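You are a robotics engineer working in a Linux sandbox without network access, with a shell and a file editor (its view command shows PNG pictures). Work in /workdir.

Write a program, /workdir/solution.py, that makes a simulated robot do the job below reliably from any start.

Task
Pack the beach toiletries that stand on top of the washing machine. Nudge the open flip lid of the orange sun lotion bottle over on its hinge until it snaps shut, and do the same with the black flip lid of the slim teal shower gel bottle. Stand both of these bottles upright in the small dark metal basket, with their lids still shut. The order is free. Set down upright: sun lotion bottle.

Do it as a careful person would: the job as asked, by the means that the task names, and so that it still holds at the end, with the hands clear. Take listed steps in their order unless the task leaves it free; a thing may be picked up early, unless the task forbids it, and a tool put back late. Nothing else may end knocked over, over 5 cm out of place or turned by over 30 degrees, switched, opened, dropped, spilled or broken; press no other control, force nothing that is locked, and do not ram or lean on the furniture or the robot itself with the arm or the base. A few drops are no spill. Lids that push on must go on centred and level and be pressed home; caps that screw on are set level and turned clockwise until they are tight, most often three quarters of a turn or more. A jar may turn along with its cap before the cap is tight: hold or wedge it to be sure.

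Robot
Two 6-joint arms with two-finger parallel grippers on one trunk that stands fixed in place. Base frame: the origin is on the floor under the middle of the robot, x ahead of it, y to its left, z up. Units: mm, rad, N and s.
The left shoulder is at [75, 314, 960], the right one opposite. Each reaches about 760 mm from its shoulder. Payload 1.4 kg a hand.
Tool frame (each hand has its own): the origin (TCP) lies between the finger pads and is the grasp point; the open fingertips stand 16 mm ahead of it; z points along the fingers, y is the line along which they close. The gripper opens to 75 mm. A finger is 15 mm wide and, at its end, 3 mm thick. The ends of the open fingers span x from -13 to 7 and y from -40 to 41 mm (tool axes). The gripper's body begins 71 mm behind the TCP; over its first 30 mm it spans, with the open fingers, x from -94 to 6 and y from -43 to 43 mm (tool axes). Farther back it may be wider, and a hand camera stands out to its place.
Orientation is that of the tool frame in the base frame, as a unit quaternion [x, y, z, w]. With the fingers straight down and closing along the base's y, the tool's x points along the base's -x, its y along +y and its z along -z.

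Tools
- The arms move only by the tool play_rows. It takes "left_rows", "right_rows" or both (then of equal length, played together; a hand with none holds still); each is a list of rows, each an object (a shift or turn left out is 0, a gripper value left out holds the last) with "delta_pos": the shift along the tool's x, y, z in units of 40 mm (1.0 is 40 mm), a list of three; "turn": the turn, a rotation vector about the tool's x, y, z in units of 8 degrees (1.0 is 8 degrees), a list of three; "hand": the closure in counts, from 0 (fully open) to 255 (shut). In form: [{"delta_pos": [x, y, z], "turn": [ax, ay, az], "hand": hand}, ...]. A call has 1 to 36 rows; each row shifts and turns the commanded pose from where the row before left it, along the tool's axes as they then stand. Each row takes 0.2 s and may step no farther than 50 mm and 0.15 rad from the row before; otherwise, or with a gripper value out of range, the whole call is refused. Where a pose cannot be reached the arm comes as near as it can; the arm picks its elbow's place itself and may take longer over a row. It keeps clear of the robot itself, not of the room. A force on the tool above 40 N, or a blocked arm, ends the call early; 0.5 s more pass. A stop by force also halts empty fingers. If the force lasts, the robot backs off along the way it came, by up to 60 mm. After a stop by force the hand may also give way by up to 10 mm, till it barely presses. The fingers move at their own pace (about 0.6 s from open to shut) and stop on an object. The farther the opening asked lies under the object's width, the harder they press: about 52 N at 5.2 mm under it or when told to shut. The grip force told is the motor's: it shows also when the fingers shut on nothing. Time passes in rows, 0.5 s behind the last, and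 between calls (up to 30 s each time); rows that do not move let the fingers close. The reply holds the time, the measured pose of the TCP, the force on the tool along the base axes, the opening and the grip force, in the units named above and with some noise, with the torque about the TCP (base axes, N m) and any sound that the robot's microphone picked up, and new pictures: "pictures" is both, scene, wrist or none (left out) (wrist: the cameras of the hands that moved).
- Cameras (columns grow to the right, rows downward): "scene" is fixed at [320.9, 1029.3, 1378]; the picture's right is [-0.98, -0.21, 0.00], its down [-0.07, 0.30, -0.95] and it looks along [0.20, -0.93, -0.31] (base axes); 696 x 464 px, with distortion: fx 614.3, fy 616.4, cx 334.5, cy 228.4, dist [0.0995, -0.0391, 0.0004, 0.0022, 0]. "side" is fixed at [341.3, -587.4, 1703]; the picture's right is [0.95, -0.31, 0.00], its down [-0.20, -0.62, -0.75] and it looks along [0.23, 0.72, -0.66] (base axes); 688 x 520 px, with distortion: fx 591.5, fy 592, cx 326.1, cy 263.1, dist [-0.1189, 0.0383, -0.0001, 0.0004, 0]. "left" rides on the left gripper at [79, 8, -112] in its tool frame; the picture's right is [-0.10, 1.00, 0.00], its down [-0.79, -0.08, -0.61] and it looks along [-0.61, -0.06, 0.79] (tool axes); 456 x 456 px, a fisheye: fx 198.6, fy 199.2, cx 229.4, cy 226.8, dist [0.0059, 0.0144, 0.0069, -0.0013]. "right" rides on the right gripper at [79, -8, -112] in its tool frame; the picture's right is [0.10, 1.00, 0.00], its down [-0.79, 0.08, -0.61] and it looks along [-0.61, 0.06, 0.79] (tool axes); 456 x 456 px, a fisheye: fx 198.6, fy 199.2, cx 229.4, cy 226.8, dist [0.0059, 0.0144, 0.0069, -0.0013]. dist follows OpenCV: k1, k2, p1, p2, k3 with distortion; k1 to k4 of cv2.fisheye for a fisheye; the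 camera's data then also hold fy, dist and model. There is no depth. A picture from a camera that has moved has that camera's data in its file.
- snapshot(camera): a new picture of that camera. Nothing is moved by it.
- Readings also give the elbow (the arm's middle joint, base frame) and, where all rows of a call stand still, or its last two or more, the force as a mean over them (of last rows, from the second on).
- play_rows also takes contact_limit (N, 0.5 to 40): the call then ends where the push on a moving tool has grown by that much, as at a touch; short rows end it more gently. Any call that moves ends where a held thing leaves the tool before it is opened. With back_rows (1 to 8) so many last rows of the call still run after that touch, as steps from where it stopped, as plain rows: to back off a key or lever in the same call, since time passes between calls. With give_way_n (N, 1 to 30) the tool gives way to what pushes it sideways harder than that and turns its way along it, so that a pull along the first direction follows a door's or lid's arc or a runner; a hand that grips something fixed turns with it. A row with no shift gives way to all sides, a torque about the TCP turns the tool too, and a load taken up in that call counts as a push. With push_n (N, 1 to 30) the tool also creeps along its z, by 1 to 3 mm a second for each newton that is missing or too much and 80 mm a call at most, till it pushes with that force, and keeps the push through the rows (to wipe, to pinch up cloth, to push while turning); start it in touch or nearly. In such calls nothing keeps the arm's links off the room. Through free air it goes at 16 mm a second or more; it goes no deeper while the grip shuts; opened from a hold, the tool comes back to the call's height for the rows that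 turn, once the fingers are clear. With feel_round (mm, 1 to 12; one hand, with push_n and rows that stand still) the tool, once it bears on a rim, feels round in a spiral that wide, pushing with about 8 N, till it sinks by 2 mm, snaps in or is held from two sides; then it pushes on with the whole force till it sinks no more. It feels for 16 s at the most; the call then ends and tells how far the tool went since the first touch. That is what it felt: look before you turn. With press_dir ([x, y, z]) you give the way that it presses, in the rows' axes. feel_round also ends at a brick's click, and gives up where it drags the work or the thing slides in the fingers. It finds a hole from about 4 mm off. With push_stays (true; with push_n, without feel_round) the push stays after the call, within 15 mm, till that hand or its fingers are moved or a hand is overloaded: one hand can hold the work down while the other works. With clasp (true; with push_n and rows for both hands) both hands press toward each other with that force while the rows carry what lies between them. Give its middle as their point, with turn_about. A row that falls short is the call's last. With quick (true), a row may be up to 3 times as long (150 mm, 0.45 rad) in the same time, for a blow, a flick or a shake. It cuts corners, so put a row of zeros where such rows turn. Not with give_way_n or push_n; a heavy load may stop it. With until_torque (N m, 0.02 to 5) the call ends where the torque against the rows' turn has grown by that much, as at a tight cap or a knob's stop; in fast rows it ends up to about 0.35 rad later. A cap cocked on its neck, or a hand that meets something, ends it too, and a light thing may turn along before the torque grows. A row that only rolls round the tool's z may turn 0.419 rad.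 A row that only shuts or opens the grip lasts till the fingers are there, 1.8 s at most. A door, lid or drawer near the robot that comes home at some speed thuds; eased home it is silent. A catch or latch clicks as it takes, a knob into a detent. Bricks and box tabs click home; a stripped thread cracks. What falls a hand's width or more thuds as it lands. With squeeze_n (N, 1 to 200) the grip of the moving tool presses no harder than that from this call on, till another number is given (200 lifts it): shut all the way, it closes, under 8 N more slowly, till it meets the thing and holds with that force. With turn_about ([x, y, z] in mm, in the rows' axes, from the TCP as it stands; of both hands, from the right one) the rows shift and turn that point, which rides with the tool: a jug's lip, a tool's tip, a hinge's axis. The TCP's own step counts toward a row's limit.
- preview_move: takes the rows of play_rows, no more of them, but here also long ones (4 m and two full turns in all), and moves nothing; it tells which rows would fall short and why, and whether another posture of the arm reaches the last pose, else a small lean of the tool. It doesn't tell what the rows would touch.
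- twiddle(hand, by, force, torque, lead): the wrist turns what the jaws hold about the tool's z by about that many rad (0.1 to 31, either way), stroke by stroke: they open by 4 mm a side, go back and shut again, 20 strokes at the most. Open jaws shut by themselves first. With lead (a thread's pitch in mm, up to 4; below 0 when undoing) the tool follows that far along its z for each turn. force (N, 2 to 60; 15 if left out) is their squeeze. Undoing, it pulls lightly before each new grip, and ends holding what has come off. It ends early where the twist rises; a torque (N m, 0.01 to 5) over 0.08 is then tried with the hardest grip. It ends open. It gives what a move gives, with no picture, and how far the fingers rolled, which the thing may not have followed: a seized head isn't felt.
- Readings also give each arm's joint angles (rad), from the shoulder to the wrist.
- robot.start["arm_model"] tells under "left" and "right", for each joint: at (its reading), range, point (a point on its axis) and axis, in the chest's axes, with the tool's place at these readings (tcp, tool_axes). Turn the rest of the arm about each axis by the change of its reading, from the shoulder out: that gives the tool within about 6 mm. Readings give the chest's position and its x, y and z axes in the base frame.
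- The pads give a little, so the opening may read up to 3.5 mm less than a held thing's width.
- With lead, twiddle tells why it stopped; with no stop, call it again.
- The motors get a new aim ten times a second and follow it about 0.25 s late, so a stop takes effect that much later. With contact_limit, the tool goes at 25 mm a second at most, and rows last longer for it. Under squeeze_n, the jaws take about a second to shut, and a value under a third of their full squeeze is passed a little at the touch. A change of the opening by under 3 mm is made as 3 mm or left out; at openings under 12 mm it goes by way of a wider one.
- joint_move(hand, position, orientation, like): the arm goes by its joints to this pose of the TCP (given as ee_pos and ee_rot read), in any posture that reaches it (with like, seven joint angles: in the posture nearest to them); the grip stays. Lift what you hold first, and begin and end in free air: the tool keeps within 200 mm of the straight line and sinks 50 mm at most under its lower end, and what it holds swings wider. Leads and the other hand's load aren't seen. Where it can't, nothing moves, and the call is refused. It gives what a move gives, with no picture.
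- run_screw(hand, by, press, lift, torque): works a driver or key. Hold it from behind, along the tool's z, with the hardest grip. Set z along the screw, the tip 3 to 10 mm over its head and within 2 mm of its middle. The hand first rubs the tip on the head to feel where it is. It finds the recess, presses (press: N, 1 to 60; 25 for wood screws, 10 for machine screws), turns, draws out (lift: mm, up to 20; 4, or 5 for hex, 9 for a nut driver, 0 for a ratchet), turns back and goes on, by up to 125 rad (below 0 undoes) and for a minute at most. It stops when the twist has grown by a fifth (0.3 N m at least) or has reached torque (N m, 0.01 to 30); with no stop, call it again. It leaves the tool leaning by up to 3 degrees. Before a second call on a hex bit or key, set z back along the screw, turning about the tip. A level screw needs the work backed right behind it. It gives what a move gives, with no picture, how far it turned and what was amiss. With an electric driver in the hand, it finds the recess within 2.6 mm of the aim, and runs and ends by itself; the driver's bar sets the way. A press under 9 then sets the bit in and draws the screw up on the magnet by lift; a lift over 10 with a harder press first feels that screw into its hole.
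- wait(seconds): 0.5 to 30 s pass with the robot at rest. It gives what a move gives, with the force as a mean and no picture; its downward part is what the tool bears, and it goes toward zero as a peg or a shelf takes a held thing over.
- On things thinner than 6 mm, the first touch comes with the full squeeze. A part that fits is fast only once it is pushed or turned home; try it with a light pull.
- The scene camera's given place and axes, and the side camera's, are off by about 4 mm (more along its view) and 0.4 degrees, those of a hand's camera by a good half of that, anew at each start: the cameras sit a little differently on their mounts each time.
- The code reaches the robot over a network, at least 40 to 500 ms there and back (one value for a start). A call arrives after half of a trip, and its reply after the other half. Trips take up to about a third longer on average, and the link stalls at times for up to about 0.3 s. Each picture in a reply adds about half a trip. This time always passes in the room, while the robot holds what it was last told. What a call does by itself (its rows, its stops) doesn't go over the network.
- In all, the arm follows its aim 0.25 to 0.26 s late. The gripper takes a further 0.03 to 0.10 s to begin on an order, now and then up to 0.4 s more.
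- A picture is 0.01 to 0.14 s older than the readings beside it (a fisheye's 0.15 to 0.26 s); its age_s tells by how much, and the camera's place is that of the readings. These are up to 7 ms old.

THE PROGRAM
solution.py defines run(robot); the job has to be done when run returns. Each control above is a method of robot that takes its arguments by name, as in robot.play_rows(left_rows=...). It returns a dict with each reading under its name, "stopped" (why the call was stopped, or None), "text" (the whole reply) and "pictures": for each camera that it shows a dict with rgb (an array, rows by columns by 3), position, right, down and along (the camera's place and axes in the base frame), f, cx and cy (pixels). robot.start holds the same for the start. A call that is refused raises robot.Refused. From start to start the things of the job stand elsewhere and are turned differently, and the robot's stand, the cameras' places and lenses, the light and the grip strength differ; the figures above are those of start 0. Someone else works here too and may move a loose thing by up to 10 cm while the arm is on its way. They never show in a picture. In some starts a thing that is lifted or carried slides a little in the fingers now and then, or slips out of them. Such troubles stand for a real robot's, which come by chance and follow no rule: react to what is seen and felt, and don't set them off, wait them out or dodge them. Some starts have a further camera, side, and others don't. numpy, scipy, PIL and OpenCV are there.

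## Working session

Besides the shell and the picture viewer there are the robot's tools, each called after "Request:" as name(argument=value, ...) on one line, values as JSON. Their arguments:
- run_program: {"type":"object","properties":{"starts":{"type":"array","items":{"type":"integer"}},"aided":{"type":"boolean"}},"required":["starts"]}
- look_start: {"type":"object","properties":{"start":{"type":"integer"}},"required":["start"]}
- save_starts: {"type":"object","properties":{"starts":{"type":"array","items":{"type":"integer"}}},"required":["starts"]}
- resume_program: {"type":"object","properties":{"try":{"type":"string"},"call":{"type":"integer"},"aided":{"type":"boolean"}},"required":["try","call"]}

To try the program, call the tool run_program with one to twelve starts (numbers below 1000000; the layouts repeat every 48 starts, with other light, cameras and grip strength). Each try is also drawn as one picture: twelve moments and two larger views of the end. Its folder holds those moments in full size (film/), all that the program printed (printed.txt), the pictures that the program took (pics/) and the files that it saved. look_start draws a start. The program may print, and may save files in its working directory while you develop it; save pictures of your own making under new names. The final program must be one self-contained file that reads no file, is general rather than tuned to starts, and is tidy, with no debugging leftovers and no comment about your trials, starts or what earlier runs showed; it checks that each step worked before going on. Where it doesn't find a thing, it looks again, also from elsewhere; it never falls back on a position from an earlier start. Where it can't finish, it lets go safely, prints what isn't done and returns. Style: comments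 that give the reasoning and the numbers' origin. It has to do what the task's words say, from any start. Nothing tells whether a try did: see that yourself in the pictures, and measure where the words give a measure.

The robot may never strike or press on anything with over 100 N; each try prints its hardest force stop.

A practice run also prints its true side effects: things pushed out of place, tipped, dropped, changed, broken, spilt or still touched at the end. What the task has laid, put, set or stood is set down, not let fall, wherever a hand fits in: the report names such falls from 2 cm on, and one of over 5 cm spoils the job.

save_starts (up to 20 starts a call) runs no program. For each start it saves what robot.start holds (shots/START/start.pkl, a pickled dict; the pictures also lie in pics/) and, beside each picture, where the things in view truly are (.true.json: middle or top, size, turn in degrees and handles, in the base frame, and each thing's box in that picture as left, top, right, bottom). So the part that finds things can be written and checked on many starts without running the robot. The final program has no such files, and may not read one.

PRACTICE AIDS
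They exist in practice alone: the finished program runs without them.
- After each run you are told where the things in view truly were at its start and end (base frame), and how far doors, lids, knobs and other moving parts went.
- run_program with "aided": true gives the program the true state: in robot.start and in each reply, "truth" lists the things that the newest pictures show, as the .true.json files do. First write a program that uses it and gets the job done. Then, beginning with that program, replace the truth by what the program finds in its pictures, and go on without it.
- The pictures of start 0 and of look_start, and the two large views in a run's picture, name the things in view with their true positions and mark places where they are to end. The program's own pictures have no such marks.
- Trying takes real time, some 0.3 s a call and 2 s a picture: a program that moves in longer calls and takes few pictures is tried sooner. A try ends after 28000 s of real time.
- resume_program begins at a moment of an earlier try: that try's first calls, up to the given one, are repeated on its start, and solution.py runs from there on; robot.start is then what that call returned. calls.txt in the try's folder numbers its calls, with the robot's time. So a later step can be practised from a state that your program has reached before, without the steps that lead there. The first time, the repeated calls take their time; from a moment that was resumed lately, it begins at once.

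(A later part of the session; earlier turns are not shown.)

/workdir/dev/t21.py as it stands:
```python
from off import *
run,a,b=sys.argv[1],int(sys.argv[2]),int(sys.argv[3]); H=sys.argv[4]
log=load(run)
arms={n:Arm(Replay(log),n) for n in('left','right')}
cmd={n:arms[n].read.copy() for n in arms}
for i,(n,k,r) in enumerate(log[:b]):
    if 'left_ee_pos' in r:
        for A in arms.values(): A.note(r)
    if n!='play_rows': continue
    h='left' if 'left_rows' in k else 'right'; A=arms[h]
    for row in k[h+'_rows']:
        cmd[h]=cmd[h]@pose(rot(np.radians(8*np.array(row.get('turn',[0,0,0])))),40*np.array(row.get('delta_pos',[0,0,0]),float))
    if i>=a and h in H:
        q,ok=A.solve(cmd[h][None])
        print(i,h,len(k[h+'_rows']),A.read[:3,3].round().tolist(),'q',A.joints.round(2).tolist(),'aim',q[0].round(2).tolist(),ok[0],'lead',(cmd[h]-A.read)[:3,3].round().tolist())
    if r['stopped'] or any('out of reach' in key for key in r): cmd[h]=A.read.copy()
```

```bash
cd /workdir; cat src/d_arm.py src/e_task.py
```

```text
# ------------------------------------------------------------------ the arms

class Arm:
    """One arm. Goals are true tool axes with TCP positions as the motors read them.

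    The readings are some degrees and millimetres off. Each look measures the turn (`twist`), and
    things are measured from this hand's camera, so that the shift drops out.
    """

    JOINTS = [0, 1, 3, 4, 5, 6]   # the third of the seven readings is a fixed dummy
    STIFFNESS = np.array([80e3, 80e3, 80e3, 10e3, 10e3, 10e3])   # N mm per rad that a joint trails its aim
    STRAIGHT = 0.38               # the least bend of the elbow that the robot accepts, with a little to spare

    def __init__(self, robot, name):
        self.robot, self.name, self.side = robot, name, 1 if name == "left" else -1
        model, chest = robot.start["arm_model"][name], np.array(robot.start["chest position"])
        self.zero, self.limits, self.axes, self.pivots = (
            np.array(model[key], float)[self.JOINTS] for key in ("at", "range", "axis", "point"))
        self.axes, self.pivots = unit(self.axes), self.pivots + chest
        self.limits[2, 0] = self.STRAIGHT
        u, _, vt = np.linalg.svd(np.array(model["tool_axes"]).T)
        self.zero_tool = pose(u @ vt, model["tcp"] + chest)
        self.twist, self.heard = np.eye(3), ""
        self.note(robot.start)
        self.command = self.read.copy()

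    def note(self, reply):
        def get(key):
            return np.array(reply[f"{self.name}_{key}"], float)

        self.read = pose(Rotation.from_quat(get("ee_rot")).as_matrix(), get("ee_pos"))
        self.joints, self.opening = get("joint angles")[self.JOINTS], float(get("gripper_width"))
        self.heard += str(reply.get("heard", ""))

    @property
    def tool(self):
        return pose(self.read[:3, :3] @ self.twist, self.read[:3, 3])

    def as_read(self, goal):
        return pose(goal[..., :3, :3] @ self.twist.T, goal[..., :3, 3])

    def radial(self, point):
        """The heading from the shoulder to a point."""
        return heading(point - self.pivots[0])

    def forward(self, joints):
        """Tool poses and Jacobians for rows of joint angles; a radian counts like 200 mm."""
        R, p, axes, pivots = np.tile(np.eye(3), (len(joints), 1, 1)), 0, [], []
        for axis, pivot, turn in zip(self.axes, self.pivots, (joints - self.zero).T):
            axes.append(R @ axis)
            pivots.append(R @ pivot + p)
            R = R @ rot(turn[:, None] * axis)
            p = pivots[-1] - R @ pivot
        T, axes = pose(R, p) @ self.zero_tool, np.array(axes)
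        return T, np.dstack([np.cross(axes, T[:, :3, 3] - pivots), 200 * axes]).transpose(1, 2, 0)

    @staticmethod
    def miss(wanted, T):
        return np.hstack([wanted[:, :3, 3] - T[:, :3, 3],
                          200 * rotvec(wanted[:, :3, :3] @ np.swapaxes(T[:, :3, :3], 1, 2))])

    def solve(self, commands):
        """Joint angles (elbow up) for a stack of poses, and whether each is reached."""
        joints = np.tile([0, 0.6, 1.4, -0.5, np.pi / 2, 0], (len(commands), 1))
        for _ in range(20):
            T, J = self.forward(joints)
            miss, Jt = self.miss(commands, T), np.swapaxes(J, 1, 2)
            step = np.linalg.solve(Jt @ J + 9 * np.eye(6), Jt @ miss[..., None])[..., 0]
            step /= np.maximum(1, np.abs(step).max(1, keepdims=True) / 0.5)
            joints = np.clip(joints + step, self.limits[:, 0] + 0.02, self.limits[:, 1] - 0.02)
        return joints, np.linalg.norm(miss, axis=1) < 0.5

    def ease(self, goals):
        """For each goal up to 1: the room left for corrections, in reach and at the joints' stops."""
        joints, reached = self.solve(self.as_read(goals))
        room = np.minimum(joints - self.limits[:, 0], self.limits[:, 1] - joints)
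        return np.where(reached, np.minimum((room / [0.2, 0.2, 0.45, 0.2, 0.2, 0.2]).min(1), 1), -1)

    def levers(self, joints, point):
        """The torque in each joint for a newton straight down at a point of the tool."""
        T, J = self.forward(joints)
        arm = T[:, :3, :3] @ point
        return -(J[:, 2] + (J[:, 3] * arm[:, 1:2] - J[:, 4] * arm[:, :1]) / 200)

    def play(self, rows, **options):
        reply = self.robot.play_rows(**{f"{self.name}_rows": rows}, **options)
        self.note(reply)
        if reply["stopped"]:
            self.command = self.read.copy()
            raise Setback(f"the {self.name} arm was {reply['stopped'].split(';')[0]}")

    def follow(self, commands, **options):
        """One row for each commanded pose.

        Rows are relative, and the robot shortens those that are out of reach; the commanded pose
        would then be unknown, so they are brought within reach here.
        """
        joints, reached = self.solve(commands)
        nearest = np.where(reached[:, None, None], commands, self.forward(joints)[0])
        if max(map(distance, commands, nearest)) > 30:
            raise Setback(f"the {self.name} arm cannot reach that far")
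        for first in range(0, len(nearest), 36):
            batch = nearest[first:first + 36]
            steps = np.linalg.inv([self.command, *batch[:-1]]) @ batch
            try:
                self.play([{"delta_pos": (step[:3, 3] / 40).tolist(),
                            "turn": (np.degrees(rotvec(step[:3, :3])) / 8).tolist()} for step in steps], **options)
            except self.robot.Refused as refusal:
                raise Setback(f"the {self.name} arm refused a move: {refusal}")
            self.command = batch[-1]

    def drive(self, commands, pace):
        """Takes the commanded pose through these, pace mm a row."""
        self.follow(line([self.command, *commands], pace))

    def move(self, *goals, pace=25):
        self.drive([self.as_read(goal) for goal in goals], pace)

    def nudge(self, *goals, gain=1.0, pace=6):
        """Like move, but keeps the command as far ahead of the tool as it is now, against friction and sag."""
        lead = np.linalg.inv(self.read) @ self.command
        self.drive([between(self.read, self.as_read(goal), gain) @ lead for goal in goals], pace)

    def settle(self, goal, within=1.5):
        for _ in range(6):
            if distance(goal, self.tool) < 3 * within and np.linalg.norm((goal - self.tool)[:3, 3]) < within:
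                break
            self.nudge(goal, gain=0.75)

    def grip(self, opening, **options):
        self.play([{"hand": int(round(255 * (1 - opening / 75)))}], **options)

    def look(self):
        """A picture from this hand's camera with its true pose. The pause outlasts the picture's age."""
        self.note(self.robot.wait(seconds=0.5))
        view = View(self.robot.snapshot(camera=self.name)["pictures"][self.name])
        mount = np.linalg.inv(self.read) @ pose(view.R, view.pos)
        for part in hand_parts(self.opening)[:4]:
            view.hide(place(self.read, part))
        view.R = true_axes(view, [view.R, self.tool[:3, :3] @ mount[:3, :3]])
        self.twist = self.read[:3, :3].T @ view.R @ mount[:3, :3].T
        view.pos = place(self.tool, mount[:3, 3])
        return view


# ------------------------------------------------------------------ the job

# Where the hands look from: x, y (to the hand's own side), z, yaw (inward) and pitch.
LOOKOUTS = [(400, 260, 1135, 20, 35), (400, 170, 1160, 5, 38), (400, 380, 1140, 35, 35)]
ROOMY = 20.0   # mm of clearance that count as plenty: about twice the error of a survey
CARRY = 52.0   # a carried bottle's foot clears the basket's rim by 17 mm, and stays under 50 mm over its floor
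GRIP = 123.0   # just under both bottles' shoulders; the fingers then pass over the basket's handle


def back(goals, by):
    """Tool poses drawn back along their fingers."""
    return shifted(goals, -by * goals[..., :3, 2])


def worth(margin):
    """What a margin adds to a plan's merit: the last bit of room matters little, the first much."""
    return -2 * (1 - margin) ** 2


def upright(T):
    return pose(spin(heading(T[:3, 0])), T[:3, 3])


class Job:
    def __init__(self, robot):
        self.robot = robot
        self.arms = [Arm(robot, "left"), Arm(robot, "right")]
        self.bottles, self.basket, self.neighbours = toiletries(), Basket(), detergents()
        self.tried = []       # the steps begun so far

    # -------------------------------------------------------------- looking

    def go_to_lookout(self, x, y, z, yaw, pitch):
        for arm in self.arms:
            self.travel(arm, pose(aim(-yaw * arm.side, pitch), [x, y * arm.side, z]))
            # Empty and so near the body, a hand rests within 8 mm of its command; more means a row was cut short.
            if np.linalg.norm((arm.command - arm.read)[:3, 3]) > 8:
                arm.command = arm.read.copy()

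    def fixed_views(self):
        return [View(self.robot.snapshot(camera=name)["pictures"][name])
                for name in ("scene", "side") if name in self.robot.start["pictures"]]

    def survey(self):
        """Finds everything from both hands and the fixed cameras, from other places if need be."""
        missing = [self.basket, *self.bottles]
        for lookout in LOOKOUTS:
            self.go_to_lookout(*lookout)
            views = [arm.look() for arm in self.arms] + self.fixed_views()
            for bottle in self.neighbours:
                foot, score = bottle.guess(views)
                if score > 0.6:
                    bottle.T = fit(bottle, pose(np.eye(3), foot), views, [25, 25, 3, 0.3, 0.3, 0.3])[0]
            missing = [thing for thing in missing if not self.find(thing, views)]
            if not missing:
                break
        self.go_to_lookout(*LOOKOUTS[0])
        if self.basket in missing:
            raise Setback("the basket is not in sight")
        for bottle in self.bottles:
            if bottle in missing:
                bottle.T = None
            bottle.packed = bottle.T is not None and self.basket.holds(bottle.T[:3, 3])

    def find(self, thing, views):
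        T, own, shares = thing.find(views)
        self.log("basket" if thing is self.basket else "survey", thing, T, shares, views, own)
        if np.sort(shares)[-2:].mean() < 0.38 or shares[:2].max() < 0.25:
            return False
        thing.T = upright(T)
        # An open lid matches along over half of its outline, the background of a shut one along a quarter.
        if thing in self.bottles and thing.openness(views, own) > 0.45:
            thing.shut = False
        return True

    def observe(self, arm, thing, doubt):
        """Measures a standing thing anew from the hand that is to work there."""
        view = arm.look()
        T, there = thing.refind(view, doubt)
        self.log("observe" if thing is not self.basket else "basket", thing, T, [there if thing is self.basket else thing.match(view, T)], [view], [T])
        if not there or np.linalg.norm((T - thing.T)[:2, 3]) > 14 + doubt:
            raise Setback(f"the {thing.name} is not where it was")
        thing.T = upright(T)

    # -------------------------------------------------------------- planning

    def obstacles(self, but=None):
        """Points on all that is known. A clear jug, which has no colour to go by, stands right of the pink bottle."""
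        things = [t for t in (self.basket, *self.bottles, *self.neighbours) if t is not but and t.T is not None]
        points = [np.zeros((1, 3))] + [place(thing.T, thing.skin) for thing in things]
        if self.neighbours[1].T is not None:
            points.append(self.neighbours[1].T[:3, 3] + box([5], range(-260, -109, 25), range(30, 151, 30)))
        return np.vstack(points)

    def margins(self, arm, goals, parts, but=None):
        """For each row of poses up to 1: the least room to spare, in reach and clearance."""
        flat = goals.reshape(-1, 4, 4)
        margins = np.minimum(arm.ease(flat), gaps(flat, parts, self.obstacles(but)) / ROOMY)
        return margins.reshape(goals.shape[:-2]).min(-1)

    def headings(self, arm, point, step):
        """Up to 60 degrees off straight; right of the basket never from the right, where the laundry stands."""
        beside_laundry = point[1] < self.basket.T[1, 3] - 80
        return arm.radial(point) + np.arange(-60, 11 if beside_laundry else 61, step)

    @staticmethod
    def route(arm, start, goal, parts, points, detours, front=0):
        """The way to a goal, straight or by one more pose, that keeps best clear; and its least clearance."""
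        def rate(routes):
            ways = [line([start, *route], 18) for route in routes]
            every, ends = np.vstack(ways), np.cumsum([len(way) for way in ways])[:-1]
            room = np.where(arm.ease(every) < 0.1, -100, gaps(every, parts, points))
            return [((np.maximum(0, 1.3 * ROOMY - part) ** 2).sum() + 3 * len(part), part.min(), route)
                    for part, route in zip(np.split(room, ends), routes)]

        rated = rate([[goal]])
        if rated[0][1] < 1.3 * ROOMY:
            vias = [shifted(via, by) for via in between(start, goal, [0, 0.5, 1]) for by in detours]
            vias += [pose(turned[:3, :3], [a[0, 3], b[1, 3], goal[2, 3]])
                     for a, b in ((start, goal), (goal, start)) for turned in (start, goal)]
            rated += rate([[via, goal] for via in vias if via[0, 3] >= front])
        return min(rated, key=lambda item: item[0])[1:]

    def travel(self, arm, goal):
        if distance(arm.tool, goal) > 30:
            detours = box((0, -50, -110), (0, -70, 70), (0, 70, 130))
            room, route = self.route(arm, arm.tool, goal, hand_parts(arm.opening), self.obstacles(), detours)
            self.log("travel", room, len(route))
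            arm.move(*route)

    # -------------------------------------------------------------- shutting a lid

    @staticmethod
    def over_lid(bottle, yaw, pad, y, z, slope):
        """The tool's pose with the pad at (0, y, z) from the cap's top, sloping up toward the lid's lip."""
        R = rot(-bottle.T[:3, 0] * np.radians(slope)) @ aim(yaw, 3)
        return pose(R, place(bottle.T, [0, y, bottle.height + z]) - R @ pad)

    @staticmethod
    def standoff(arm, bottle, yaw):
        """Well short of the bottle, with all of it in view. A pitched hand turns less far aside."""
        yaw = 0.6 * yaw + 0.4 * arm.radial(bottle.T[:3, 3])
        return pose(aim(yaw, 20), bottle.T[:3, 3] + spin(yaw) @ [-110, 0, bottle.height + 50])

    def plan_press(self, arm, bottle):
        """Margin, lever, heading and spot under the fingers that give the weak wrist a short lever."""
        options = []
        for pad, cost in ((np.array([7.0, 0, -28]), 0), (np.array([7.0, 0, -14]), 0.25)):
            yaws = self.headings(arm, bottle.T[:3, 3], 5)
            goals = np.array([[self.standoff(arm, bottle, yaw)]
                              + [self.over_lid(bottle, yaw, pad, *spot)
                                 for spot in ((18, 55, 6), (18, 35, 6), (-12, 8, -3))] for yaw in yaws])
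            margins = self.margins(arm, goals, hand_parts(0), bottle)
            levers = np.abs(arm.levers(arm.solve(arm.as_read(goals[:, -1]))[0], pad)[:, 3:]).max(1)
            options += [(2 * worth(margin) - lever / 200 - cost, margin, lever, yaw, pad)
                        for margin, lever, yaw in zip(margins, levers, yaws)]
        return max(options, key=lambda option: option[0])[1:]

    def shut_lid(self, arm, bottle):
        """Folds the lid down with the flat underside of the shut fingers, then presses it home."""
        margin, lever, yaw, pad = self.plan_press(arm, bottle)
        self.log("press plan", margin, lever, yaw - arm.radial(bottle.T[:3, 3]), pad[2])
        if not bottle.packed and not bottle.fetched and (margin < 0.4 or (bottle.presses and lever > 135)):
            Transfer(self, arm, bottle, self.nearer).run()
            bottle.fetched = True
            return
        if margin < 0.15:
            raise Setback(f"there is no room to press the lid of the {bottle.name}")
        arm.grip(0)
        self.travel(arm, self.standoff(arm, bottle, yaw))
        self.observe(arm, bottle, 12)
        hover = self.over_lid(bottle, yaw, pad, 18, 55, 6)
        arm.move(hover, pace=15)
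        arm.settle(hover, 3)
        self.observe(arm, bottle, 8)
        arm.settle(self.over_lid(bottle, yaw, pad, 18, 40, 6))
        arm.heard = ""
        bottle.presses += 1
        try:
            # Down and toward the lip at 45 degrees, which turns the lid without pushing the bottle over.
            for share in np.linspace(0, 1, 8)[1:]:
                arm.nudge(self.over_lid(bottle, yaw, pad, 18 - 30 * share, 40 - 29 * share, 6 - 9 * share))
            self.press(arm, pad)
        finally:
            bottle.shut = "click" in arm.heard
            arm.nudge(shifted(arm.tool, 45 * UP), pace=9)
            arm.move(self.standoff(arm, bottle, yaw), pace=15)
        if not bottle.shut:
            raise Setback(f"the lid of the {bottle.name} did not click")

    def press(self, arm, pad):
        """Presses straight down, harder and harder, until the lid clicks.

        The joints are springs, so a force is a lead of each joint's aim. A lasting lead of 80 mm counts
        as a blocked arm; so 55 mm at most keep the lid down, and the firmer presses are short ones on top.
        """
        touch, unloaded = arm.read.copy(), arm.command.copy()
        aims = arm.solve(unloaded[None])[0]
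        try:
            for force in (2, 2, 2, 1, 6, 11, 16, 21, 26, 32, 40):
                miss = arm.miss(touch[None], arm.read[None])[0]
                self.log("press", force, miss, aims[0] - arm.joints)
                if "click" in arm.heard or np.linalg.norm(miss[:3]) > 14:   # shut, or slid off
                    break
                miss[2] = 0
                aims = aims + 0.4 * np.linalg.solve(arm.forward(arm.joints[None])[1][0], miss)
                lead = force * arm.levers(arm.joints[None], pad) / arm.STIFFNESS
                if force <= 2 and distance(arm.forward(aims + lead)[0][0], arm.read) < 55:
                    aims = aims + lead
                with contextlib.suppress(Setback):   # the press has been made even where the robot ends it
                    arm.drive(arm.forward(aims)[0], 10)
                    if force > 2:
                        lead *= min(1, (0.52 - np.abs(aims - arm.joints).max()) / np.abs(lead).max())
                        arm.follow(arm.forward(aims + np.c_[[0.5, 1, 1, 1, 1, 0.5, 0, 0]] * lead)[0], quick=True)
        finally:
            arm.drive([unloaded], 12)

    # -------------------------------------------------------------- moving a bottle

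    def in_basket(self, arm, bottle):
        """Spots on the basket's floor and their merits: each bottle keeps to the side it comes from."""
        basket = self.basket
        spots = place(basket.T, box(np.arange(-50, 51, 10), np.arange(-72, 73, 6), [basket.FLOOR]))
        others = [other.T[1, 3] for other in self.bottles if other.packed and other is not bottle]
        aside = arm.side * (spots[:, 1] - (others[0] if others else basket.T[1, 3]))
        return spots, np.minimum(aside, 55) / 90 + np.minimum(aside - 25, 0) / 20

    def nearer(self, arm, bottle):
        """Spots on the worktop and their merits, the nearer the better.

        The worktop is known to be there as far forward as anything stands on it.
        """
        front = min(place(self.basket.T, self.basket.tray)[:, 0].min() + 70, *(b.T[0, 3] for b in self.bottles))
        x, y, z = bottle.T[:3, 3]
        spots = box(np.arange(front, x + 1, 15), y - arm.side * np.arange(0, 61, 15), [z])
        spots = spots[(np.abs(place(np.linalg.inv(self.basket.T), spots)[:, :2]) > self.basket.HALF + 45).any(1)]
        return spots, -np.linalg.norm(spots - arm.pivots[1], axis=1) / 100

    def plan_place(self, arm, bottle, hold, opening, where):
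        """The best margin and standing pose for a bottle that is held at pose `hold`."""
        spots, merits = where(arm, bottle)
        if not len(spots):
            return -1, None
        yaws = self.headings(arm, spots.mean(0), 10)
        turns = np.array([spin(yaw - heading(hold[2, :2])) for yaw in yaws])
        stands = pose(turns[:, None], spots).reshape(-1, 4, 4)
        merits = (merits - np.abs(yaws - arm.radial(spots.mean(0)))[:, None] / 400).ravel()
        room = np.minimum(gaps(stands, [bottle.hull], self.obstacles(bottle)) / (0.8 * ROOMY), 1.5)
        short_list = np.argsort(-merits - worth(np.minimum(room, 1)))[:900]
        stands, merits, room = stands[short_list], merits[short_list], room[short_list]
        goals = stands @ np.linalg.inv(hold)
        ways = np.stack([goals, back(goals, 35), back(goals, 70), shifted(goals, CARRY * UP)], 1)
        margins = np.minimum(self.margins(arm, ways, hand_parts(opening), bottle), room)
        best = np.argmax(worth(margins) + 0.1 * room + merits)
        return margins[best], stands[best]

    @staticmethod
    def grasp_pose(bottle, yaw, pitch):
        """The bottle's axis lies 6 mm behind the TCP, so that the fingertips reach round an oval."""
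        return pose(aim(yaw, pitch), bottle.T[:3, 3] + spin(yaw) @ [6, 0, GRIP])

    def plan_grasp(self, arm, bottle, where):
        """Margin, heading and pitch that take a bottle most nearly by its flat sides, and where it then goes."""
        options = []
        yaws = self.headings(arm, bottle.T[:3, 3], 5)
        askew = np.abs((yaws - heading(bottle.T[:3, 0]) + 90) % 180 - 90)
        for pitch, cost in ((20, 0), (8, 0.1)):
            goals = np.array([self.grasp_pose(bottle, yaw, pitch) for yaw in yaws])
            ways = np.stack([goals, back(goals, 60), back(goals, 120), shifted(goals, CARRY * UP)], 1)
            margins = self.margins(arm, ways, hand_parts(75), bottle)
            best = np.argmax(worth(margins) - askew / 150)
            hold = np.linalg.inv(goals[best]) @ bottle.T
            later, stand = self.plan_place(arm, bottle, hold, 60, where)
            margin = min(margins[best], later)
            options.append((worth(margin) - askew[best] / 150 - cost, margin, yaws[best], pitch, askew[best], stand))
        return max(options, key=lambda option: option[0])[1:]

    def inspect_basket(self, arm):
        """The readings' errors change with posture, so the hand measures the basket from close by."""
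        middle = self.basket.T[:3, 3]
        yaw = arm.radial(middle)
        goals = np.array([pose(aim(yaw, pitch), middle + spin(yaw) @ [-short, 0, height])
                          for short in (130, 160, 190, 220) for height, pitch in ((215, 35), (195, 25))])
        margins = self.margins(arm, goals[:, None], hand_parts(arm.opening))
        self.travel(arm, goals[np.argmax(np.minimum(margins, 0.6))])
        before = self.basket.T
        self.observe(arm, self.basket, 14)
        for bottle in self.bottles:
            if bottle.packed:
                bottle.T = shifted(bottle.T, (self.basket.T - before)[:3, 3])

    # -------------------------------------------------------------- the whole

    def next_step(self):
        """Lids first, while the bottles stand free; then the side with the narrow compartment is filled first."""
        pairs = [(arm, bottle) for arm, bottle in zip(self.arms, self.bottles) if bottle.T is not None]
        steps = [(self.shut_lid, *pair) for pair in pairs if not pair[1].shut and pair[1].presses < 5]
        steps += [(self.pack, *pair) for pair in pairs[::-1 if self.basket.T[1, 1] > 0 else 1] if not pair[1].packed]
        steps = [step for step in steps if self.tried.count(step) < 9]
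        return min(steps, key=lambda step: self.tried.count(step) // 5, default=None)

    def pack(self, arm, bottle):
        Transfer(self, arm, bottle, self.in_basket).run()

    def work(self):
        for arm in self.arms:
            x, y, _ = arm.read[:3, 3]
            arm.move(pose(arm.tool[:3, :3], [min(x, 330), y / 2 + 150 * arm.side, 980]))
        for _ in range(40):
            try:
                self.survey()
                step = self.next_step()
                if step is None:
                    break
                self.tried.append(step)
                step[0](*step[1:])
            except Setback as setback:
                self.log("setback plan", str(setback))
                print(f"Setback: {setback}.")

    def report(self):
        undone = [f"the lid of the {bottle.name} is not known to be shut" for bottle in self.bottles if not bottle.shut]
        undone += [f"the {bottle.name} does not stand in the basket" for bottle in self.bottles if not bottle.packed]
        print("Not done: " + "; ".join(undone) + "." if undone else "Done: both bottles stand shut in the basket.")
```

```bash
cd /workdir; cat src/f_transfer.py dev/rec.py dev/run1.py; cat dev/sum.py dev/sh.sh dev/mont.py dev/t13.py
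```

```text
class Transfer:
    """A bottle's way to one of the spots that `where` offers: in one hand, while the other one rests and watches."""

    def __init__(self, job, arm, bottle, where):
        self.job, self.arm, self.bottle, self.where, self.basket = job, arm, bottle, where, job.basket
        self.watcher = job.arms[arm is job.arms[0]]
        self.surveyed = self.basket.T   # the basket as all cameras together have it
        self.watched = fit(self.basket, self.surveyed, [self.watch()], [12, 12, 12, 0.3, 0.3, 2])
        self.hold = None       # the bottle's pose in the tool's axes
        self.checked = None    # its pose, its colour in the picture and the fingers' opening when last measured
        self.trail = []        # the bottle's poses so far

    def watch(self):
        return self.clear_of_hand(self.watcher.look())

    def clear_of_hand(self, view):
        for part in hand_parts(self.arm.opening):
            view.hide(place(self.arm.tool, part))
        view.hide(place(self.bottle.T, self.bottle.hull))
        return view

    def basket_moved(self):
        """Whether the basket has been moved; the models then move along.

        Where the watcher no longer sees its outline, it is sought together with the fixed cameras.
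        """
        basket, view, (seen, _, share) = self.basket, self.watch(), self.watched
        now, _, shares = fit(basket, seen, [view], [2, 2, 2, 0.3, 0.3, 1])
        self.job.log("watch", share, shares, distance(seen, now))
        if shares[0] > 0.8 * share[0] and distance(seen, now) < 8:
            return False
        views = [view, *map(self.clear_of_hand, self.job.fixed_views())]
        (T, _, shares), (_, _, unmoved) = basket.find(views), fit(basket, self.surveyed, views, [2, 2, 2, 0.3, 0.3, 1])
        T = min((upright(T) @ turn for turn in TURNS), key=lambda T: distance(T, self.surveyed))
        self.job.log("watch plan", shares, unmoved, distance(T, self.surveyed))
        if shares.mean() < unmoved.mean() + 0.05 or distance(T, self.surveyed) < 12:
            return False
        T[2, 3] = self.surveyed[2, 3]
        for thing in (basket, *(other for other in self.job.bottles if other.packed)):
            thing.T = T @ np.linalg.inv(self.surveyed) @ thing.T
        self.surveyed, self.watched = T, fit(basket, T, [view], [12, 12, 12, 0.3, 0.3, 2])
        return True

    def measure(self):
        """Finds the bottle in the hand.

        While it sits fast, its colour fills the same pixels as before; a slide of 10 mm changes over a third.
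        """
        arm, bottle, view = self.arm, self.bottle, self.arm.look()
        if arm.opening < 15:
            self.hold = None
            raise Setback(f"the {bottle.name} has slipped out of the hand")
        T, colour = arm.tool @ self.hold, view.tint(*bottle.colour) * view.free
        if self.checked is None and arm.opening < 38:   # no wider than the bottles are deep: held by the flat sides
            T = T @ pose(spin(90 - (heading(T[:3, 0]) - heading(arm.tool[:3, 2]) + 90) % 180), [0, 0, 0])
        before = colour if self.checked is None else self.checked[1]
        same = np.minimum(colour, before).sum() / max(np.maximum(colour, before).sum(), 1)
        if same > 0.68:
            bottle.T = fit(bottle, T, [view], [3, 3, 1.5, 3, 3, 3])[0]
        else:
            bottle.T = bottle.find_slid(view, arm.tool, T)
        self.job.log("hold", bottle, bottle.T, [same, bottle.match(view, bottle.T)], [view], None)
        self.hold, self.checked = np.linalg.inv(arm.tool) @ bottle.T, (bottle.T, colour, arm.opening)

    def check_due(self, spacing):
        """After so many mm or half a radian, and at once where the fingers have shifted on the bottle."""
        (T, _, opening), now = self.checked, self.arm.tool @ self.hold
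        return (np.linalg.norm((now - T)[:3, 3]) > spacing or distance(now, T) > 150
                or abs(self.arm.opening - opening) > 0.5)

    def check(self):
        """Measures, and gives up a hold that is no longer round the bottle's body."""
        self.measure()
        if np.linalg.inv(self.hold)[2, 3] > GRIP + 18 or lean(self.bottle.T) > 15:
            raise Setback(f"the {self.bottle.name} has slid in the fingers")

    def hand_for(self, T):
        return T @ np.linalg.inv(self.hold)

    def reach_round(self, yaw, pitch):
        """Brings the open fingers round the standing bottle, measuring it anew on the way."""
        job, arm, bottle = self.job, self.arm, self.bottle
        arm.grip(75, squeeze_n=200)
        standoff = back(job.grasp_pose(bottle, yaw, pitch), 120)
        job.travel(arm, standoff)
        job.observe(arm, bottle, 12)
        try:
            for short in (65, 0):
                goal = back(job.grasp_pose(bottle, yaw, pitch), short)
                arm.nudge(between(arm.tool, goal, 0.5), pace=8)
                arm.nudge(goal, pace=8)
                arm.settle(goal, 2)
                job.observe(arm, bottle, 6)
                arm.settle(back(job.grasp_pose(bottle, yaw, pitch), short), 2)
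            if self.basket_moved():
                raise Setback("the basket has been moved")
        except Setback:
            arm.nudge(standoff, pace=8)
            raise

    def inward(self):
        """A place a short step nearer to the basket, and so farther from the worktop's edges, if there is room."""
        stands = shifted(upright(self.bottle.T), box(range(-24, 25, 12), self.arm.side * np.array([0, -10, -20]), [0]))
        ways = self.hand_for(shifted(stands[:, None], np.outer([0, CARRY], UP)))
        margins = np.minimum(gaps(stands, [self.bottle.hull], self.job.obstacles(self.bottle)) / ROOMY,
                             self.job.margins(self.arm, ways, hand_parts(75), self.bottle))
        return stands[np.argmax(worth(margins) - np.linalg.norm((stands - self.basket.T)[:, :2, 3], axis=1) / 60)]

    def lift(self):
        """Just clear, inward, and up: in short steps, so that a slipping bottle is noticed while it is low."""
        arm = self.arm
        self.check()
        self.basket.T[2, 3] = self.bottle.T[2, 3] - self.basket.FLOOR * self.bottle.packed
        stood, inward = upright(self.bottle.T), self.inward()
        for stand, height in ((stood, 10), (inward, 12), (inward, CARRY)):
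            self.trail.append(shifted(stand, 12 * UP))
            for _ in range(14):
                goal = self.hand_for(shifted(stand, height * UP))
                if np.linalg.norm((goal - arm.tool)[:3, 3]) < 4:
                    break
                arm.nudge(goal, gain=min(0.8, 9 / np.linalg.norm((goal - arm.tool)[:3, 3])))
                if self.check_due(22):
                    self.check()

    def plan_way(self):
        """Where the bottle is to stand, and its poses on the way to above there."""
        job, arm, bottle, level = self.job, self.arm, self.bottle, self.basket.T[2, 3]
        bottle.T = arm.tool @ self.hold
        margin, stand = job.plan_place(arm, bottle, self.hold, min(75, arm.opening + 28), self.where)
        job.log("place plan", margin, None if stand is None else stand @ np.linalg.inv(self.hold))
        if margin < 0.15:
            raise Setback(f"there is no room to set the {bottle.name} down")
        start, goal = (shifted(upright(T), (level + CARRY - T[2, 3]) * UP) @ np.linalg.inv(self.hold)
                       for T in (bottle.T, stand))
        parts = hand_parts(arm.opening) + [place(self.hold, bottle.hull)]
        points = job.obstacles(bottle)
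        points = points[points[:, 2] > level + self.basket.RIM + 5]
        front = min(start[0, 3], goal[0, 3], self.basket.T[0, 3] - 50)   # never out over the worktop's edge
        for heights in ([0], [0, 75]):   # low if possible, so that a slip cannot end in a long fall
            room, route = job.route(arm, start, goal, parts, points, box((0, -35, 35), (0, -60, 60), heights), front)
            if room > 10:
                break
        job.log("carry plan", room, *[g[:3, 3] for g in route])
        if room < 3:
            raise Setback(f"there is no room to carry the {bottle.name}")
        return stand, list(line([start, *route], 16) @ self.hold)

    def carry(self):
        """Brings the bottle over its place, which it returns, with an eye on the hold and on the basket."""
        arm = self.arm
        stand, way = self.plan_way()
        while way:
            step = way.pop(0)
            arm.nudge(self.hand_for(step), pace=8)
            if arm.read[2, 3] < self.hand_for(step)[2, 3] - 6:
                arm.settle(self.hand_for(step), 4)
            if arm.read[2, 3] < self.hand_for(step)[2, 3] - 12:
                raise Setback(f"the {self.bottle.name} cannot be held high enough")
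            self.trail.append(step)
            if not way or self.check_due(32):
                self.check()
                if self.basket_moved():
                    stand, way = self.plan_way()
        arm.settle(self.hand_for(self.trail[-1]), 2)
        return stand

    def lower(self, goal):
        """Goes down over a tool pose, the last part in small steps, until the hand no longer follows."""
        arm, stalled = self.arm, []
        for _ in range(30):
            z = arm.read[2, 3]
            arm.nudge(pose(goal[:3, :3], [*goal[:2, 3], z - np.clip((z - goal[2, 3]) / 3, 5, 12)]), pace=3)
            stalled = stalled + [arm.command] if z - arm.read[2, 3] < 1.5 else []
            self.job.log("lower", arm.read[2, 3] - goal[2, 3])
            # Above the expected height a standstill may be the joints' friction, which takes more lead to overcome.
            if len(stalled) >= (3 if z < goal[2, 3] + 6 else 6):
                return arm.drive(stalled[:1], 6)

    def set_down(self, stand):
        """Lowers the bottle onto its foot and rights it there; it would topple from 8 degrees on."""
        for _ in range(3):
            self.lower(self.hand_for(stand))
            self.measure()
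            if self.bottle.T[2, 3] > stand[2, 3] + 20:
                raise Setback(f"the {self.bottle.name} has come down on something")
            if lean(self.bottle.T) < 3:
                break
            stand = upright(self.bottle.T)
            self.arm.settle(self.hand_for(stand))

    def put_back(self):
        """Retraces the way as far as the first free place, and stands the bottle there."""
        self.measure()
        self.trail = self.trail or [upright(self.bottle.T)]
        self.arm.settle(shifted(self.arm.tool, max(0, (self.trail[-1] - self.bottle.T)[2, 3]) * UP), 4)
        for step in self.trail[::-1]:
            self.arm.nudge(self.hand_for(step), pace=8)
            stand = shifted(step, (self.basket.T - step)[2, 3] * UP)
            if gaps(stand[None], [self.bottle.hull], self.job.obstacles(self.bottle))[0] > 10:
                break
        self.arm.settle(self.hand_for(step), 3)
        self.measure()
        self.set_down(stand)

    def release(self):
        """Opens as far as the things around allow, and draws back along the fingers."""
        job, arm = self.job, self.arm
        way = np.array([back(arm.tool, short) for short in (0, 15, 30, 50, 75)])
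        arm.grip(next((opening for opening in (75, 65) if opening > arm.opening + 20
                       and gaps(way, hand_parts(opening)[:2], job.obstacles(self.bottle)).min() > 10),
                      min(75, arm.opening + 28)), squeeze_n=200)
        for goal in way[1:]:
            arm.nudge(goal, pace=8)

    def run(self):
        job, arm, bottle = self.job, self.arm, self.bottle
        if self.where == job.in_basket:
            job.inspect_basket(arm)
        margin, yaw, pitch, askew, _ = job.plan_grasp(arm, bottle, self.where)
        job.log("grasp plan", margin, yaw - arm.radial(bottle.T[:3, 3]), pitch, askew)
        if margin < 0.2:
            raise Setback(f"there is no room to move the {bottle.name}")
        self.reach_round(yaw, pitch)
        self.hold = np.linalg.inv(arm.tool) @ bottle.T
        try:
            arm.grip(0, squeeze_n=30)
            job.log("gripped", arm.opening)
            self.lift()
            self.set_down(self.carry())
        except Setback as setback:
            job.log("trouble plan", str(setback))
            if self.hold is not None:
                self.put_back()
            raise
        finally:
            bottle.T = upright(bottle.T)
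            self.release()


# ---- development only
import pickle as _pk, copy as _cp
class Rec:
    def __init__(s, robot):
        s.r=robot; s.start=robot.start; s.Refused=robot.Refused; s.log=[('start',{},robot.start)]; s.truth={}
        s._t(robot.start)
    def _t(s,r):
        for t in r.get('truth',[]) or []: s.truth[t['name']]=t
    def __getattr__(s,n):
        f=getattr(s.r,n)
        def g(**k):
            r=f(**k); s.log.append((n,k,r)); s._t(r)
            extra={a:b for a,b in r.items() if not a.startswith(('left_','right_','chest')) and a not in('stopped','text','time','truth','pictures','taken','stops so far') and 'joints allow' not in a}
            if extra or r.get('stopped'): print('%d ** '%(len(s.log)-1),extra,r.get('stopped') or '',file=LOGF,flush=True)
            return r
        return g
    def save(s): _pk.dump(s.log,open('log.pkl','wb'))
DBG=[]
def dbg(v,b,T,angle=None,tag=''):
    im=np.ascontiguousarray(v.rgb[:,:,::-1]); k=2
    im=cv2.resize(im,None,fx=k,fy=k,interpolation=cv2.INTER_CUBIC)
    marks=[(b.edges(v,T,2)[0],(0,255,0))]
    if angle is not None: marks.append((v.outline(place(T,b.lid(angle)))[0],(0,0,255)))
    for pts,col in marks:
        for q in v.project(pts)*k+(k-1)/2: cv2.circle(im,(int(round(q[0])),int(round(q[1]))),1,col,-1)
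    im=np.ascontiguousarray(im[::-1,::-1]); cv2.putText(im,tag,(5,25),0,0.8,(0,255,255),2)
    cv2.imwrite('dbg%02d.jpg'%len(DBG),im); DBG.append(tag)

def wrap(a,m=360): return (a+m/2)%m-m/2
LID={'sun lotion bottle':'orange sun lotion bottle flip lid','shower gel bottle':'teal shower gel bottle flip lid'}
LOGF=open('detail.txt','w')
def _log(self,tag,*a):
    R=self.robot; n=len(R.log)-1; r=lambda x,k=1: np.round(x,k).tolist()
    if tag in('basket','survey','observe','hold'):
        b,T,sh,views,own=a[:5]; t=R.truth.get('top basket' if b.name=='basket' else b.name); s=f'{tag} {getattr(b,"name","")[:3]} {r(T[:3,3],0)} sh {r(np.array(sh,float),2)}'
        if t:
            if tag=='basket': s+=f' err {r(T[:2,3]-t["top"][:2],0)} yaw {wrap(heading(T[:3,0])-t["yaw"]):.0f}'
            else: s+=f' err {r(place(T,[0,0,b.height/2])-t["centre"],0)} yaw {wrap(heading(T[:3,0])-t["yaw"]):.0f} lean {lean(T):.1f} true tilt {t["tilt"]} foot {t["foot_top_z"][0]} lid {R.truth.get(LID[b.name],{}).get("now")}'
        if tag=='survey': s+=f' lidm {[[round(float(b.lid_match(v,P@t,80)),2) for v,P in zip(views,own)] for t in TURNS]}'
        if tag in('observe','hold'):
            s+=(f' w{self.arms[b.name[1]=="h"].opening} g{(np.linalg.inv(T)@self.arms[b.name[1]=="h"].tool)[2,3]:.0f}' if tag=='hold' else '')+f' dbg{len(DBG)}'; dbg(views[0],b,T,0 if b.shut else 80,f'{n} {tag} {sh[0]:.2f}')
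    elif tag=='place plan': s=f'{tag} {a[0]:.2f} '+('' if a[1] is None else f'{r(a[1][:3,3],0)} yaw {heading(a[1][:3,2]):.0f}')
    else: s=tag+' '+' '.join(x if isinstance(x,str) else str(r(x,2)) for x in a)
    print(n,s,file=LOGF,flush=True)
    pass
Job.log=_log
def run(robot):
    robot=Rec(robot)
    try: job=Job(robot); job.work(); job.report()
    except Setback as e: print('SETBACK',e)
    finally: robot.save()
import sys,glob,re
for d in sorted(glob.glob(f'/workdir/runs/{sys.argv[1]}_*'),key=lambda d:int(d.split('start')[1])):
    L=open(d+'/detail.txt').read().splitlines(); out=[]
    for l in L:
        w=l.split()
        if w[1] in('setback','trouble'): out.append(f'{w[0]} {w[1][0].upper()}:'+' '.join(w[3:])[:60])
        elif w[1]=='**' and 'click' not in l: out.append(w[0]+' '+l[len(w[0])+4:][:70])
        elif w[1:3]==['grasp','plan']: out.append(f'G{w[3]}/a{float(w[6]):.0f}')
        elif w[1:3]==['place','plan']: out.append(f'P{w[3]}')
        elif w[1:3]==['carry','plan']: out.append(f'C{float(w[3]):.0f}')
        elif w[1:3]==['press','plan']: out.append(f'L{w[3]}')
    print(d.split('/')[-1],'; '.join(out))
    H=[l for l in L if ' hold ' in l and 'foot' in l]
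    print('    ',' '.join(l.split()[2][1]+str(int(float(l.split('foot ')[1].split()[0]))-850) for l in H).replace(' u',' ').replace(' h',' '))
#!/bin/sh
# usage: sh.sh run from to
awk -v a=$2 -v b=$3 '$1>=a && $1<=b' /workdir/runs/$1/detail.txt | grep -vE "^[0-9]+ (press [0-9]|survey|travel|lower)" | sed 's/ lidm.*//; s/\.0\([],]\)/\1/g' | cut -c1-${4:-160}
import sys,cv2,numpy as np,glob
d=sys.argv[1]; ids=[int(a) for a in sys.argv[2:]]
fs=[f'{d}/dbg{i:02d}.jpg' for i in ids] if ids else sorted(glob.glob(d+'/dbg*.jpg'))
ims=[]
for f in fs:
    im=cv2.imread(f); c=im[250:,170:742].copy(); c[:32,:400]=im[:32,:400]; ims.append(cv2.resize(c,None,fx=0.7,fy=0.7,interpolation=cv2.INTER_AREA))
n=min(4,len(ims))
while len(ims)%n: ims.append(ims[0]*0)
cv2.imwrite('/workdir/dev/m1.png',np.vstack([np.hstack(ims[i:i+n]) for i in range(0,len(ims),n)]))
from off import *
run,a,b=sys.argv[1],int(sys.argv[2]),int(sys.argv[3]); h=sys.argv[4]
log=load(run)
for i in range(a,b):
    n,k,r=log[i]
    if h+'_ee_pos' not in r: print(i,n); continue
    T={t['name']:t for t in r.get('truth',[]) or []}
    t=T.get('sun lotion bottle' if h=='left' else 'shower gel bottle')
    print(i,n,r['time'],r[h+'_ee_pos'],'w',r[h+'_gripper_width'],'F',r[h+'_grasp_force'],r[h+'_contact_force'],(t['centre'],t['tilt'],t['yaw']) if t else '')
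```

```bash
cd /workdir/dev; sh sh.sh 025_start1 170 240 190; python3 mont.py ../runs/025_start1 17 18 19 20
```

```text
174 hold sun [620, 115, 907] sh [0.89, 0.81] err [-4, 1, 10] yaw 0 lean 1.2 true tilt 2 foot 896.0 lid 0.0 w26.5 g121 dbg15
176 watch [0.93] [0.91] 2.35
181 hold sun [620, 83, 909] sh [0.91, 0.81] err [-4, 0, 9] yaw -0 lean 0.6 true tilt 1 foot 899.0 lid 0.0 w26.5 g122 dbg16
183 watch [0.93] [0.9] 2.5
188 hold sun [622, 54, 909] sh [0.93, 0.82] err [-3, -1, 7] yaw -1 lean 0.2 true tilt 2 foot 900.0 lid 0.0 w26.5 g122 dbg17
190 watch [0.93] [0.93] 2.77
202 hold sun [680, 102, 883] sh [0.35, 0.24] err [35, 25, 21] yaw -6 lean 24.1 true tilt 3 foot 853.0 lid 0.0 w26.5 g121 dbg18
202 trouble plan the sun lotion bottle has come down on something
204 hold sun [680, 103, 883] sh [0.93, 0.21] err [36, 27, 21] yaw -5 lean 23.2 true tilt 3 foot 853.0 lid 0.0 w26.5 g121 dbg19
214 hold sun [584, 15, 914] sh [0.28, 0.75] err [21, 15, 4] yaw 1 lean 25.2 true tilt 21 foot 896.0 lid 0.0 w26.0 g116 dbg20
229 hold sun [625, 50, 872] sh [0.7, 0.78] err [32, 16, 17] yaw 2 lean 0.3 true tilt 3 foot 853.0 lid 0.0 w25.5 g115 dbg21
234 setback plan the sun lotion bottle has come down on something
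```

View /workdir/dev/m1.png

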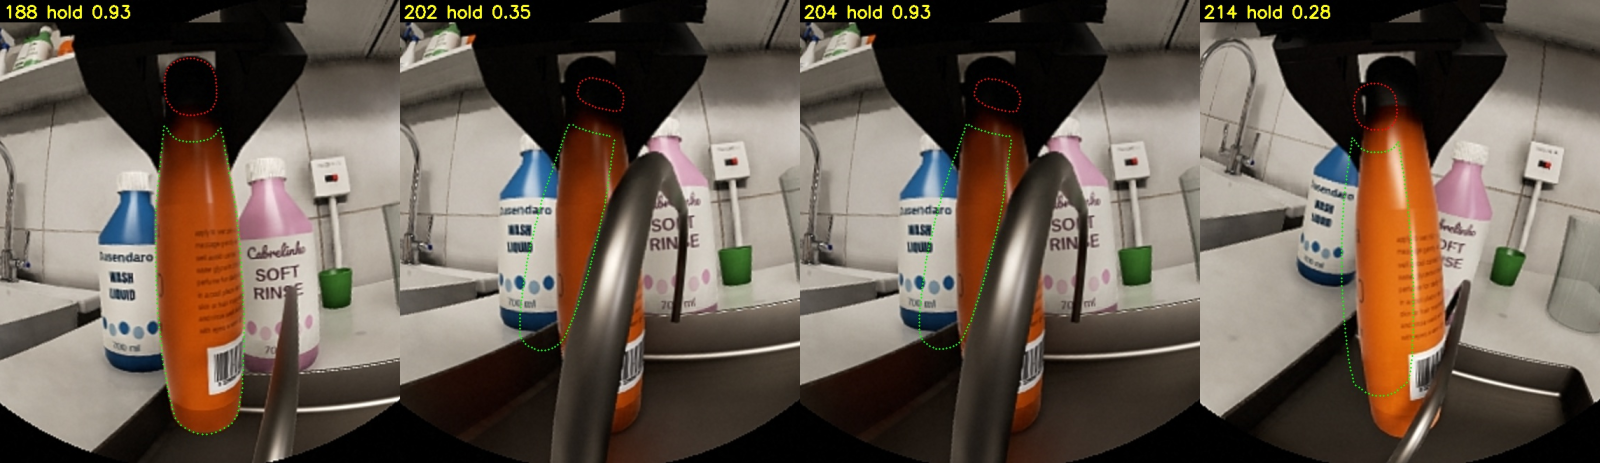

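```bash
cd /workdir/dev; ls ../shots | sort -n | tr '\n' ' '; echo; for d in ../shots/*; do ls $d/pics | grep -q side || echo -n "noside $(basename $d) "; done; echo; sh sh.sh 025_start8 20 62 170; python3 t21.py 025_start8 38 50 left
```

```text
0 1 2 3 4 5 6 7 8 9 10 11 12 13 14 15 16 17 18 19 20 21 22 23 24 25 26 27 28 29 30 31 32 33 34 35 

42 **  {'heard': 'click'} 
45 **  {'stopped in row 10 (left hand)': 'the arm was blocked; the commanded pose is now the measured one'} stopped in row 10 (left hand): the arm was blocked; the comman
45 setback plan the left arm was stopped in row 10 (left hand): the arm was blocked
52 basket bas [587, 20, 849] sh [0.89, 0.86, 0.55, 0.66] err [-3, 4] yaw -0
53 press plan 0.95 183.79 -30.0 -28.0
57 observe sho [702, -161, 858] sh [0.93] err [2, 0, 8] yaw 0 lean 0.0 true tilt 0 foot 850.0 lid 80.0 dbg2
62 observe sho [696, -166, 859] sh [1.07] err [-4, -5, 9] yaw 1 lean 0.1 true tilt 0 foot 850.0 lid 80.0 dbg3
38 left 8 [716.0, 242.0, 1005.0] q [0.33, 1.19, 0.57, -0.0, 2.79, 0.04] aim [0.33, 1.24, 0.59, 0.1, 2.78, 0.05] True lead [-7.0, 1.0, -54.0]
39 left 1 [715.0, 241.0, 1004.0] q [0.33, 1.2, 0.54, 0.02, 2.79, 0.04] aim [0.33, 1.24, 0.6, 0.09, 2.78, 0.05] True lead [-7.0, 1.0, -52.0]
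40 left 8 [716.0, 240.0, 1005.0] q [0.33, 1.18, 0.59, -0.03, 2.79, 0.05] aim [0.33, 1.24, 0.6, 0.09, 2.78, 0.05] True lead [-7.0, 3.0, -54.0]
41 left 1 [716.0, 240.0, 1006.0] q [0.33, 1.18, 0.59, -0.03, 2.79, 0.05] aim [0.33, 1.24, 0.59, 0.1, 2.78, 0.05] True lead [-7.0, 3.0, -54.0]
42 left 8 [718.0, 240.0, 1003.0] q [0.33, 1.22, 0.52, 0.01, 2.79, 0.05] aim [0.33, 1.24, 0.59, 0.1, 2.78, 0.05] True lead [-9.0, 2.0, -51.0]
43 left 4 [717.0, 241.0, 1005.0] q [0.33, 1.19, 0.58, -0.04, 2.79, 0.05] aim [0.33, 1.22, 0.55, 0.01, 2.79, 0.04] True lead [-1.0, -0.0, -15.0]
44 left 5 [710.0, 243.0, 1010.0] q [0.33, 1.25, 0.37, 0.24, 2.79, 0.04] aim [0.33, 1.21, 0.4, 0.19, 2.8, 0.05] True lead [-1.0, -0.0, 21.0]
45 left 10 [595.0, 186.0, 1048.0] q [0.42, 0.46, 1.41, 0.25, 2.42, 0.38] aim [0.42, 0.49, 1.36, 0.32, 2.41, 0.39] True lead [0.0, -4.0, -12.0]
46 left 11 [405.0, 257.0, 1127.0] q [0.07, -0.23, 1.65, 0.86, 1.4, -0.24] aim [0.05, -0.28, 1.67, 0.84, 1.38, -0.25] True lead [-5.0, 3.0, 8.0]
```

```bash
cd /workdir/dev; sh sh.sh 025_start11 115 150 170; echo; sh sh.sh 025_start18 310 360 170; python3 t13.py 025_start18 322 345 right
```

```text
120 watch [0.86] [0.85] 0.71
121 gripped 30.9
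123 hold sho [700, -230, 843] sh [1, 0.81] err [5, -6, -7] yaw 3 lean 0.9 true tilt 1 foot 850.0 lid -0.0 w30.9 g124 dbg7
131 hold sho [691, -225, 842] sh [0.46, 0.83] err [8, -6, -8] yaw -4 lean 1.5 true tilt 1 foot 850.0 lid -0.0 w29.6 g143 dbg8
131 trouble plan the shower gel bottle has slid in the fingers
133 hold sho [691, -224, 842] sh [0.97, 0.85] err [8, -6, -8] yaw -3 lean 1.5 true tilt 1 foot 850.0 lid -0.0 w29.6 g143 dbg9
142 hold sho [675, -210, 858] sh [0.94, 0.82] err [7, -6, -7] yaw -3 lean 0.5 true tilt 2 foot 864.0 lid -0.0 w29.6 g143 dbg10

326 hold sho [660, 176, 869] sh [0.66, 0.78] err [18, 28, 11] yaw -0 lean 10.9 true tilt 4 foot 854.0 lid -0.0 w29.7 g125 dbg29
336 hold sho [711, 206, 875] sh [0.36, 0.22] err [41, 49, 13] yaw 9 lean 21.3 true tilt 8 foot 852.0 lid -0.0 w29.7 g134 dbg30
336 trouble plan the right arm cannot reach that far
338 hold sho [708, 208, 874] sh [0.97, 0.25] err [40, 48, 13] yaw 7 lean 20.4 true tilt 8 foot 852.0 lid -0.0 w29.7 g134 dbg31
343 setback plan the right arm cannot reach that far
350 basket bas [633, 153, 848] sh [0.64, 0.74, 0.63, 0.49] err [7, -4] yaw 1
322 play_rows 369.7 [644.5, 139.5, 989.0] w 29.7 F 25.2 [3.4, 1.7, 0.5] ([642.0, 132.0, 942.0], 4, -129.0)
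323 play_rows 370.9 [644.9, 139.6, 988.3] w 29.7 F 25.5 [-12.2, -7.4, -2.5] ([642.0, 132.0, 942.0], 4, -129.0)
324 play_rows 372.0 [644.8, 139.4, 989.4] w 29.7 F 25.9 [-2.6, -1.0, -1.3] ([642.0, 132.0, 942.0], 4, -129.0)
325 wait 373.1 [644.8, 139.5, 989.3] w 29.7 F 25.6 [-3.5, -1.6, -1.1] ([642.0, 132.0, 942.0], 4, -129.0)
326 snapshot
327 play_rows 376.1 [643.2, 156.6, 989.7] w 29.7 F 25.8 [-9.2, -6.7, -2.5] ([641.0, 142.0, 943.0], 5, -129.0)
328 play_rows 377.1 [644.6, 162.5, 993.1] w 29.7 F 25.5 [-9.0, -6.9, -2.6] ([642.0, 147.0, 946.0], 7, -129.0)
329 play_rows 378.0 [644.9, 163.2, 993.1] w 29.7 F 25.7 [-9.8, -6.9, -1.6] ([642.0, 147.0, 946.0], 8, -129.0)
330 play_rows 379.1 [645.7, 164.5, 989.2] w 29.7 F 25.4 [6.6, 5.3, -0.7] ([644.0, 149.0, 942.0], 8, -130.0)
331 play_rows 380.1 [644.4, 163.8, 988.9] w 29.7 F 25.7 [7.9, 5.6, -0.1] ([643.0, 148.0, 942.0], 8, -130.0)
332 play_rows 381.2 [643.0, 161.9, 988.1] w 29.7 F 26.0 [-11.3, -8.6, -3.0] ([640.0, 146.0, 942.0], 8, -130.0)
333 play_rows 382.2 [644.7, 163.6, 988.7] w 29.7 F 25.2 [5.5, 4.8, 0.9] ([643.0, 148.0, 942.0], 8, -130.0)
334 play_rows 383.3 [643.3, 163.2, 988.7] w 29.7 F 25.2 [-4.3, -2.3, -1.9] ([641.0, 147.0, 942.0], 8, -130.0)
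335 wait 384.4 [643.3, 163.2, 988.6] w 29.7 F 25.8 [-5.7, -5.2, -3.2] ([641.0, 147.0, 942.0], 8, -130.0)
336 snapshot
337 wait 386.3 [643.3, 163.3, 988.6] w 29.7 F 25.6 [-5.9, -4.8, -2.3] ([641.0, 147.0, 942.0], 8, -130.0)
338 snapshot
339 play_rows 387.7 [645.7, 164.6, 994.7] w 75.0 F 0.0 [-1.7, -2.1, -1.0] ([645.0, 137.0, 940.0], 1, -131.0)
340 play_rows 388.9 [634.3, 153.0, 990.4] w 75.0 F 0.0 [-0.7, -0.5, -0.2] ([646.0, 135.0, 940.0], 0, -130.0)
341 play_rows 390.2 [623.4, 141.9, 995.5] w 75.0 F 0.0 [10.2, 7.5, 0.1] ([646.0, 135.0, 940.0], 1, -133.0)
342 play_rows 391.4 [612.4, 126.2, 1000.0] w 75.0 F 0.1 [1.7, 1.9, -1.0] ([646.0, 133.0, 940.0], 0, -136.0)
343 play_rows 392.9 [596.6, 106.0, 1008.2] w 75.0 F 0.1 [10.1, 7.9, -0.6] ([646.0, 133.0, 940.0], 0, -136.0)
344 play_rows 397.1 [402.7, -258.9, 1130.1] w 75.0 F 0.0 [-0.5, 0.6, -3.7] ([646.0, 133.0, 940.0], 0, -136.0)
```

```bash
cd /workdir/dev; python3 mont.py ../runs/025_start18 27 28 29 30
```

```text
(no output)
```

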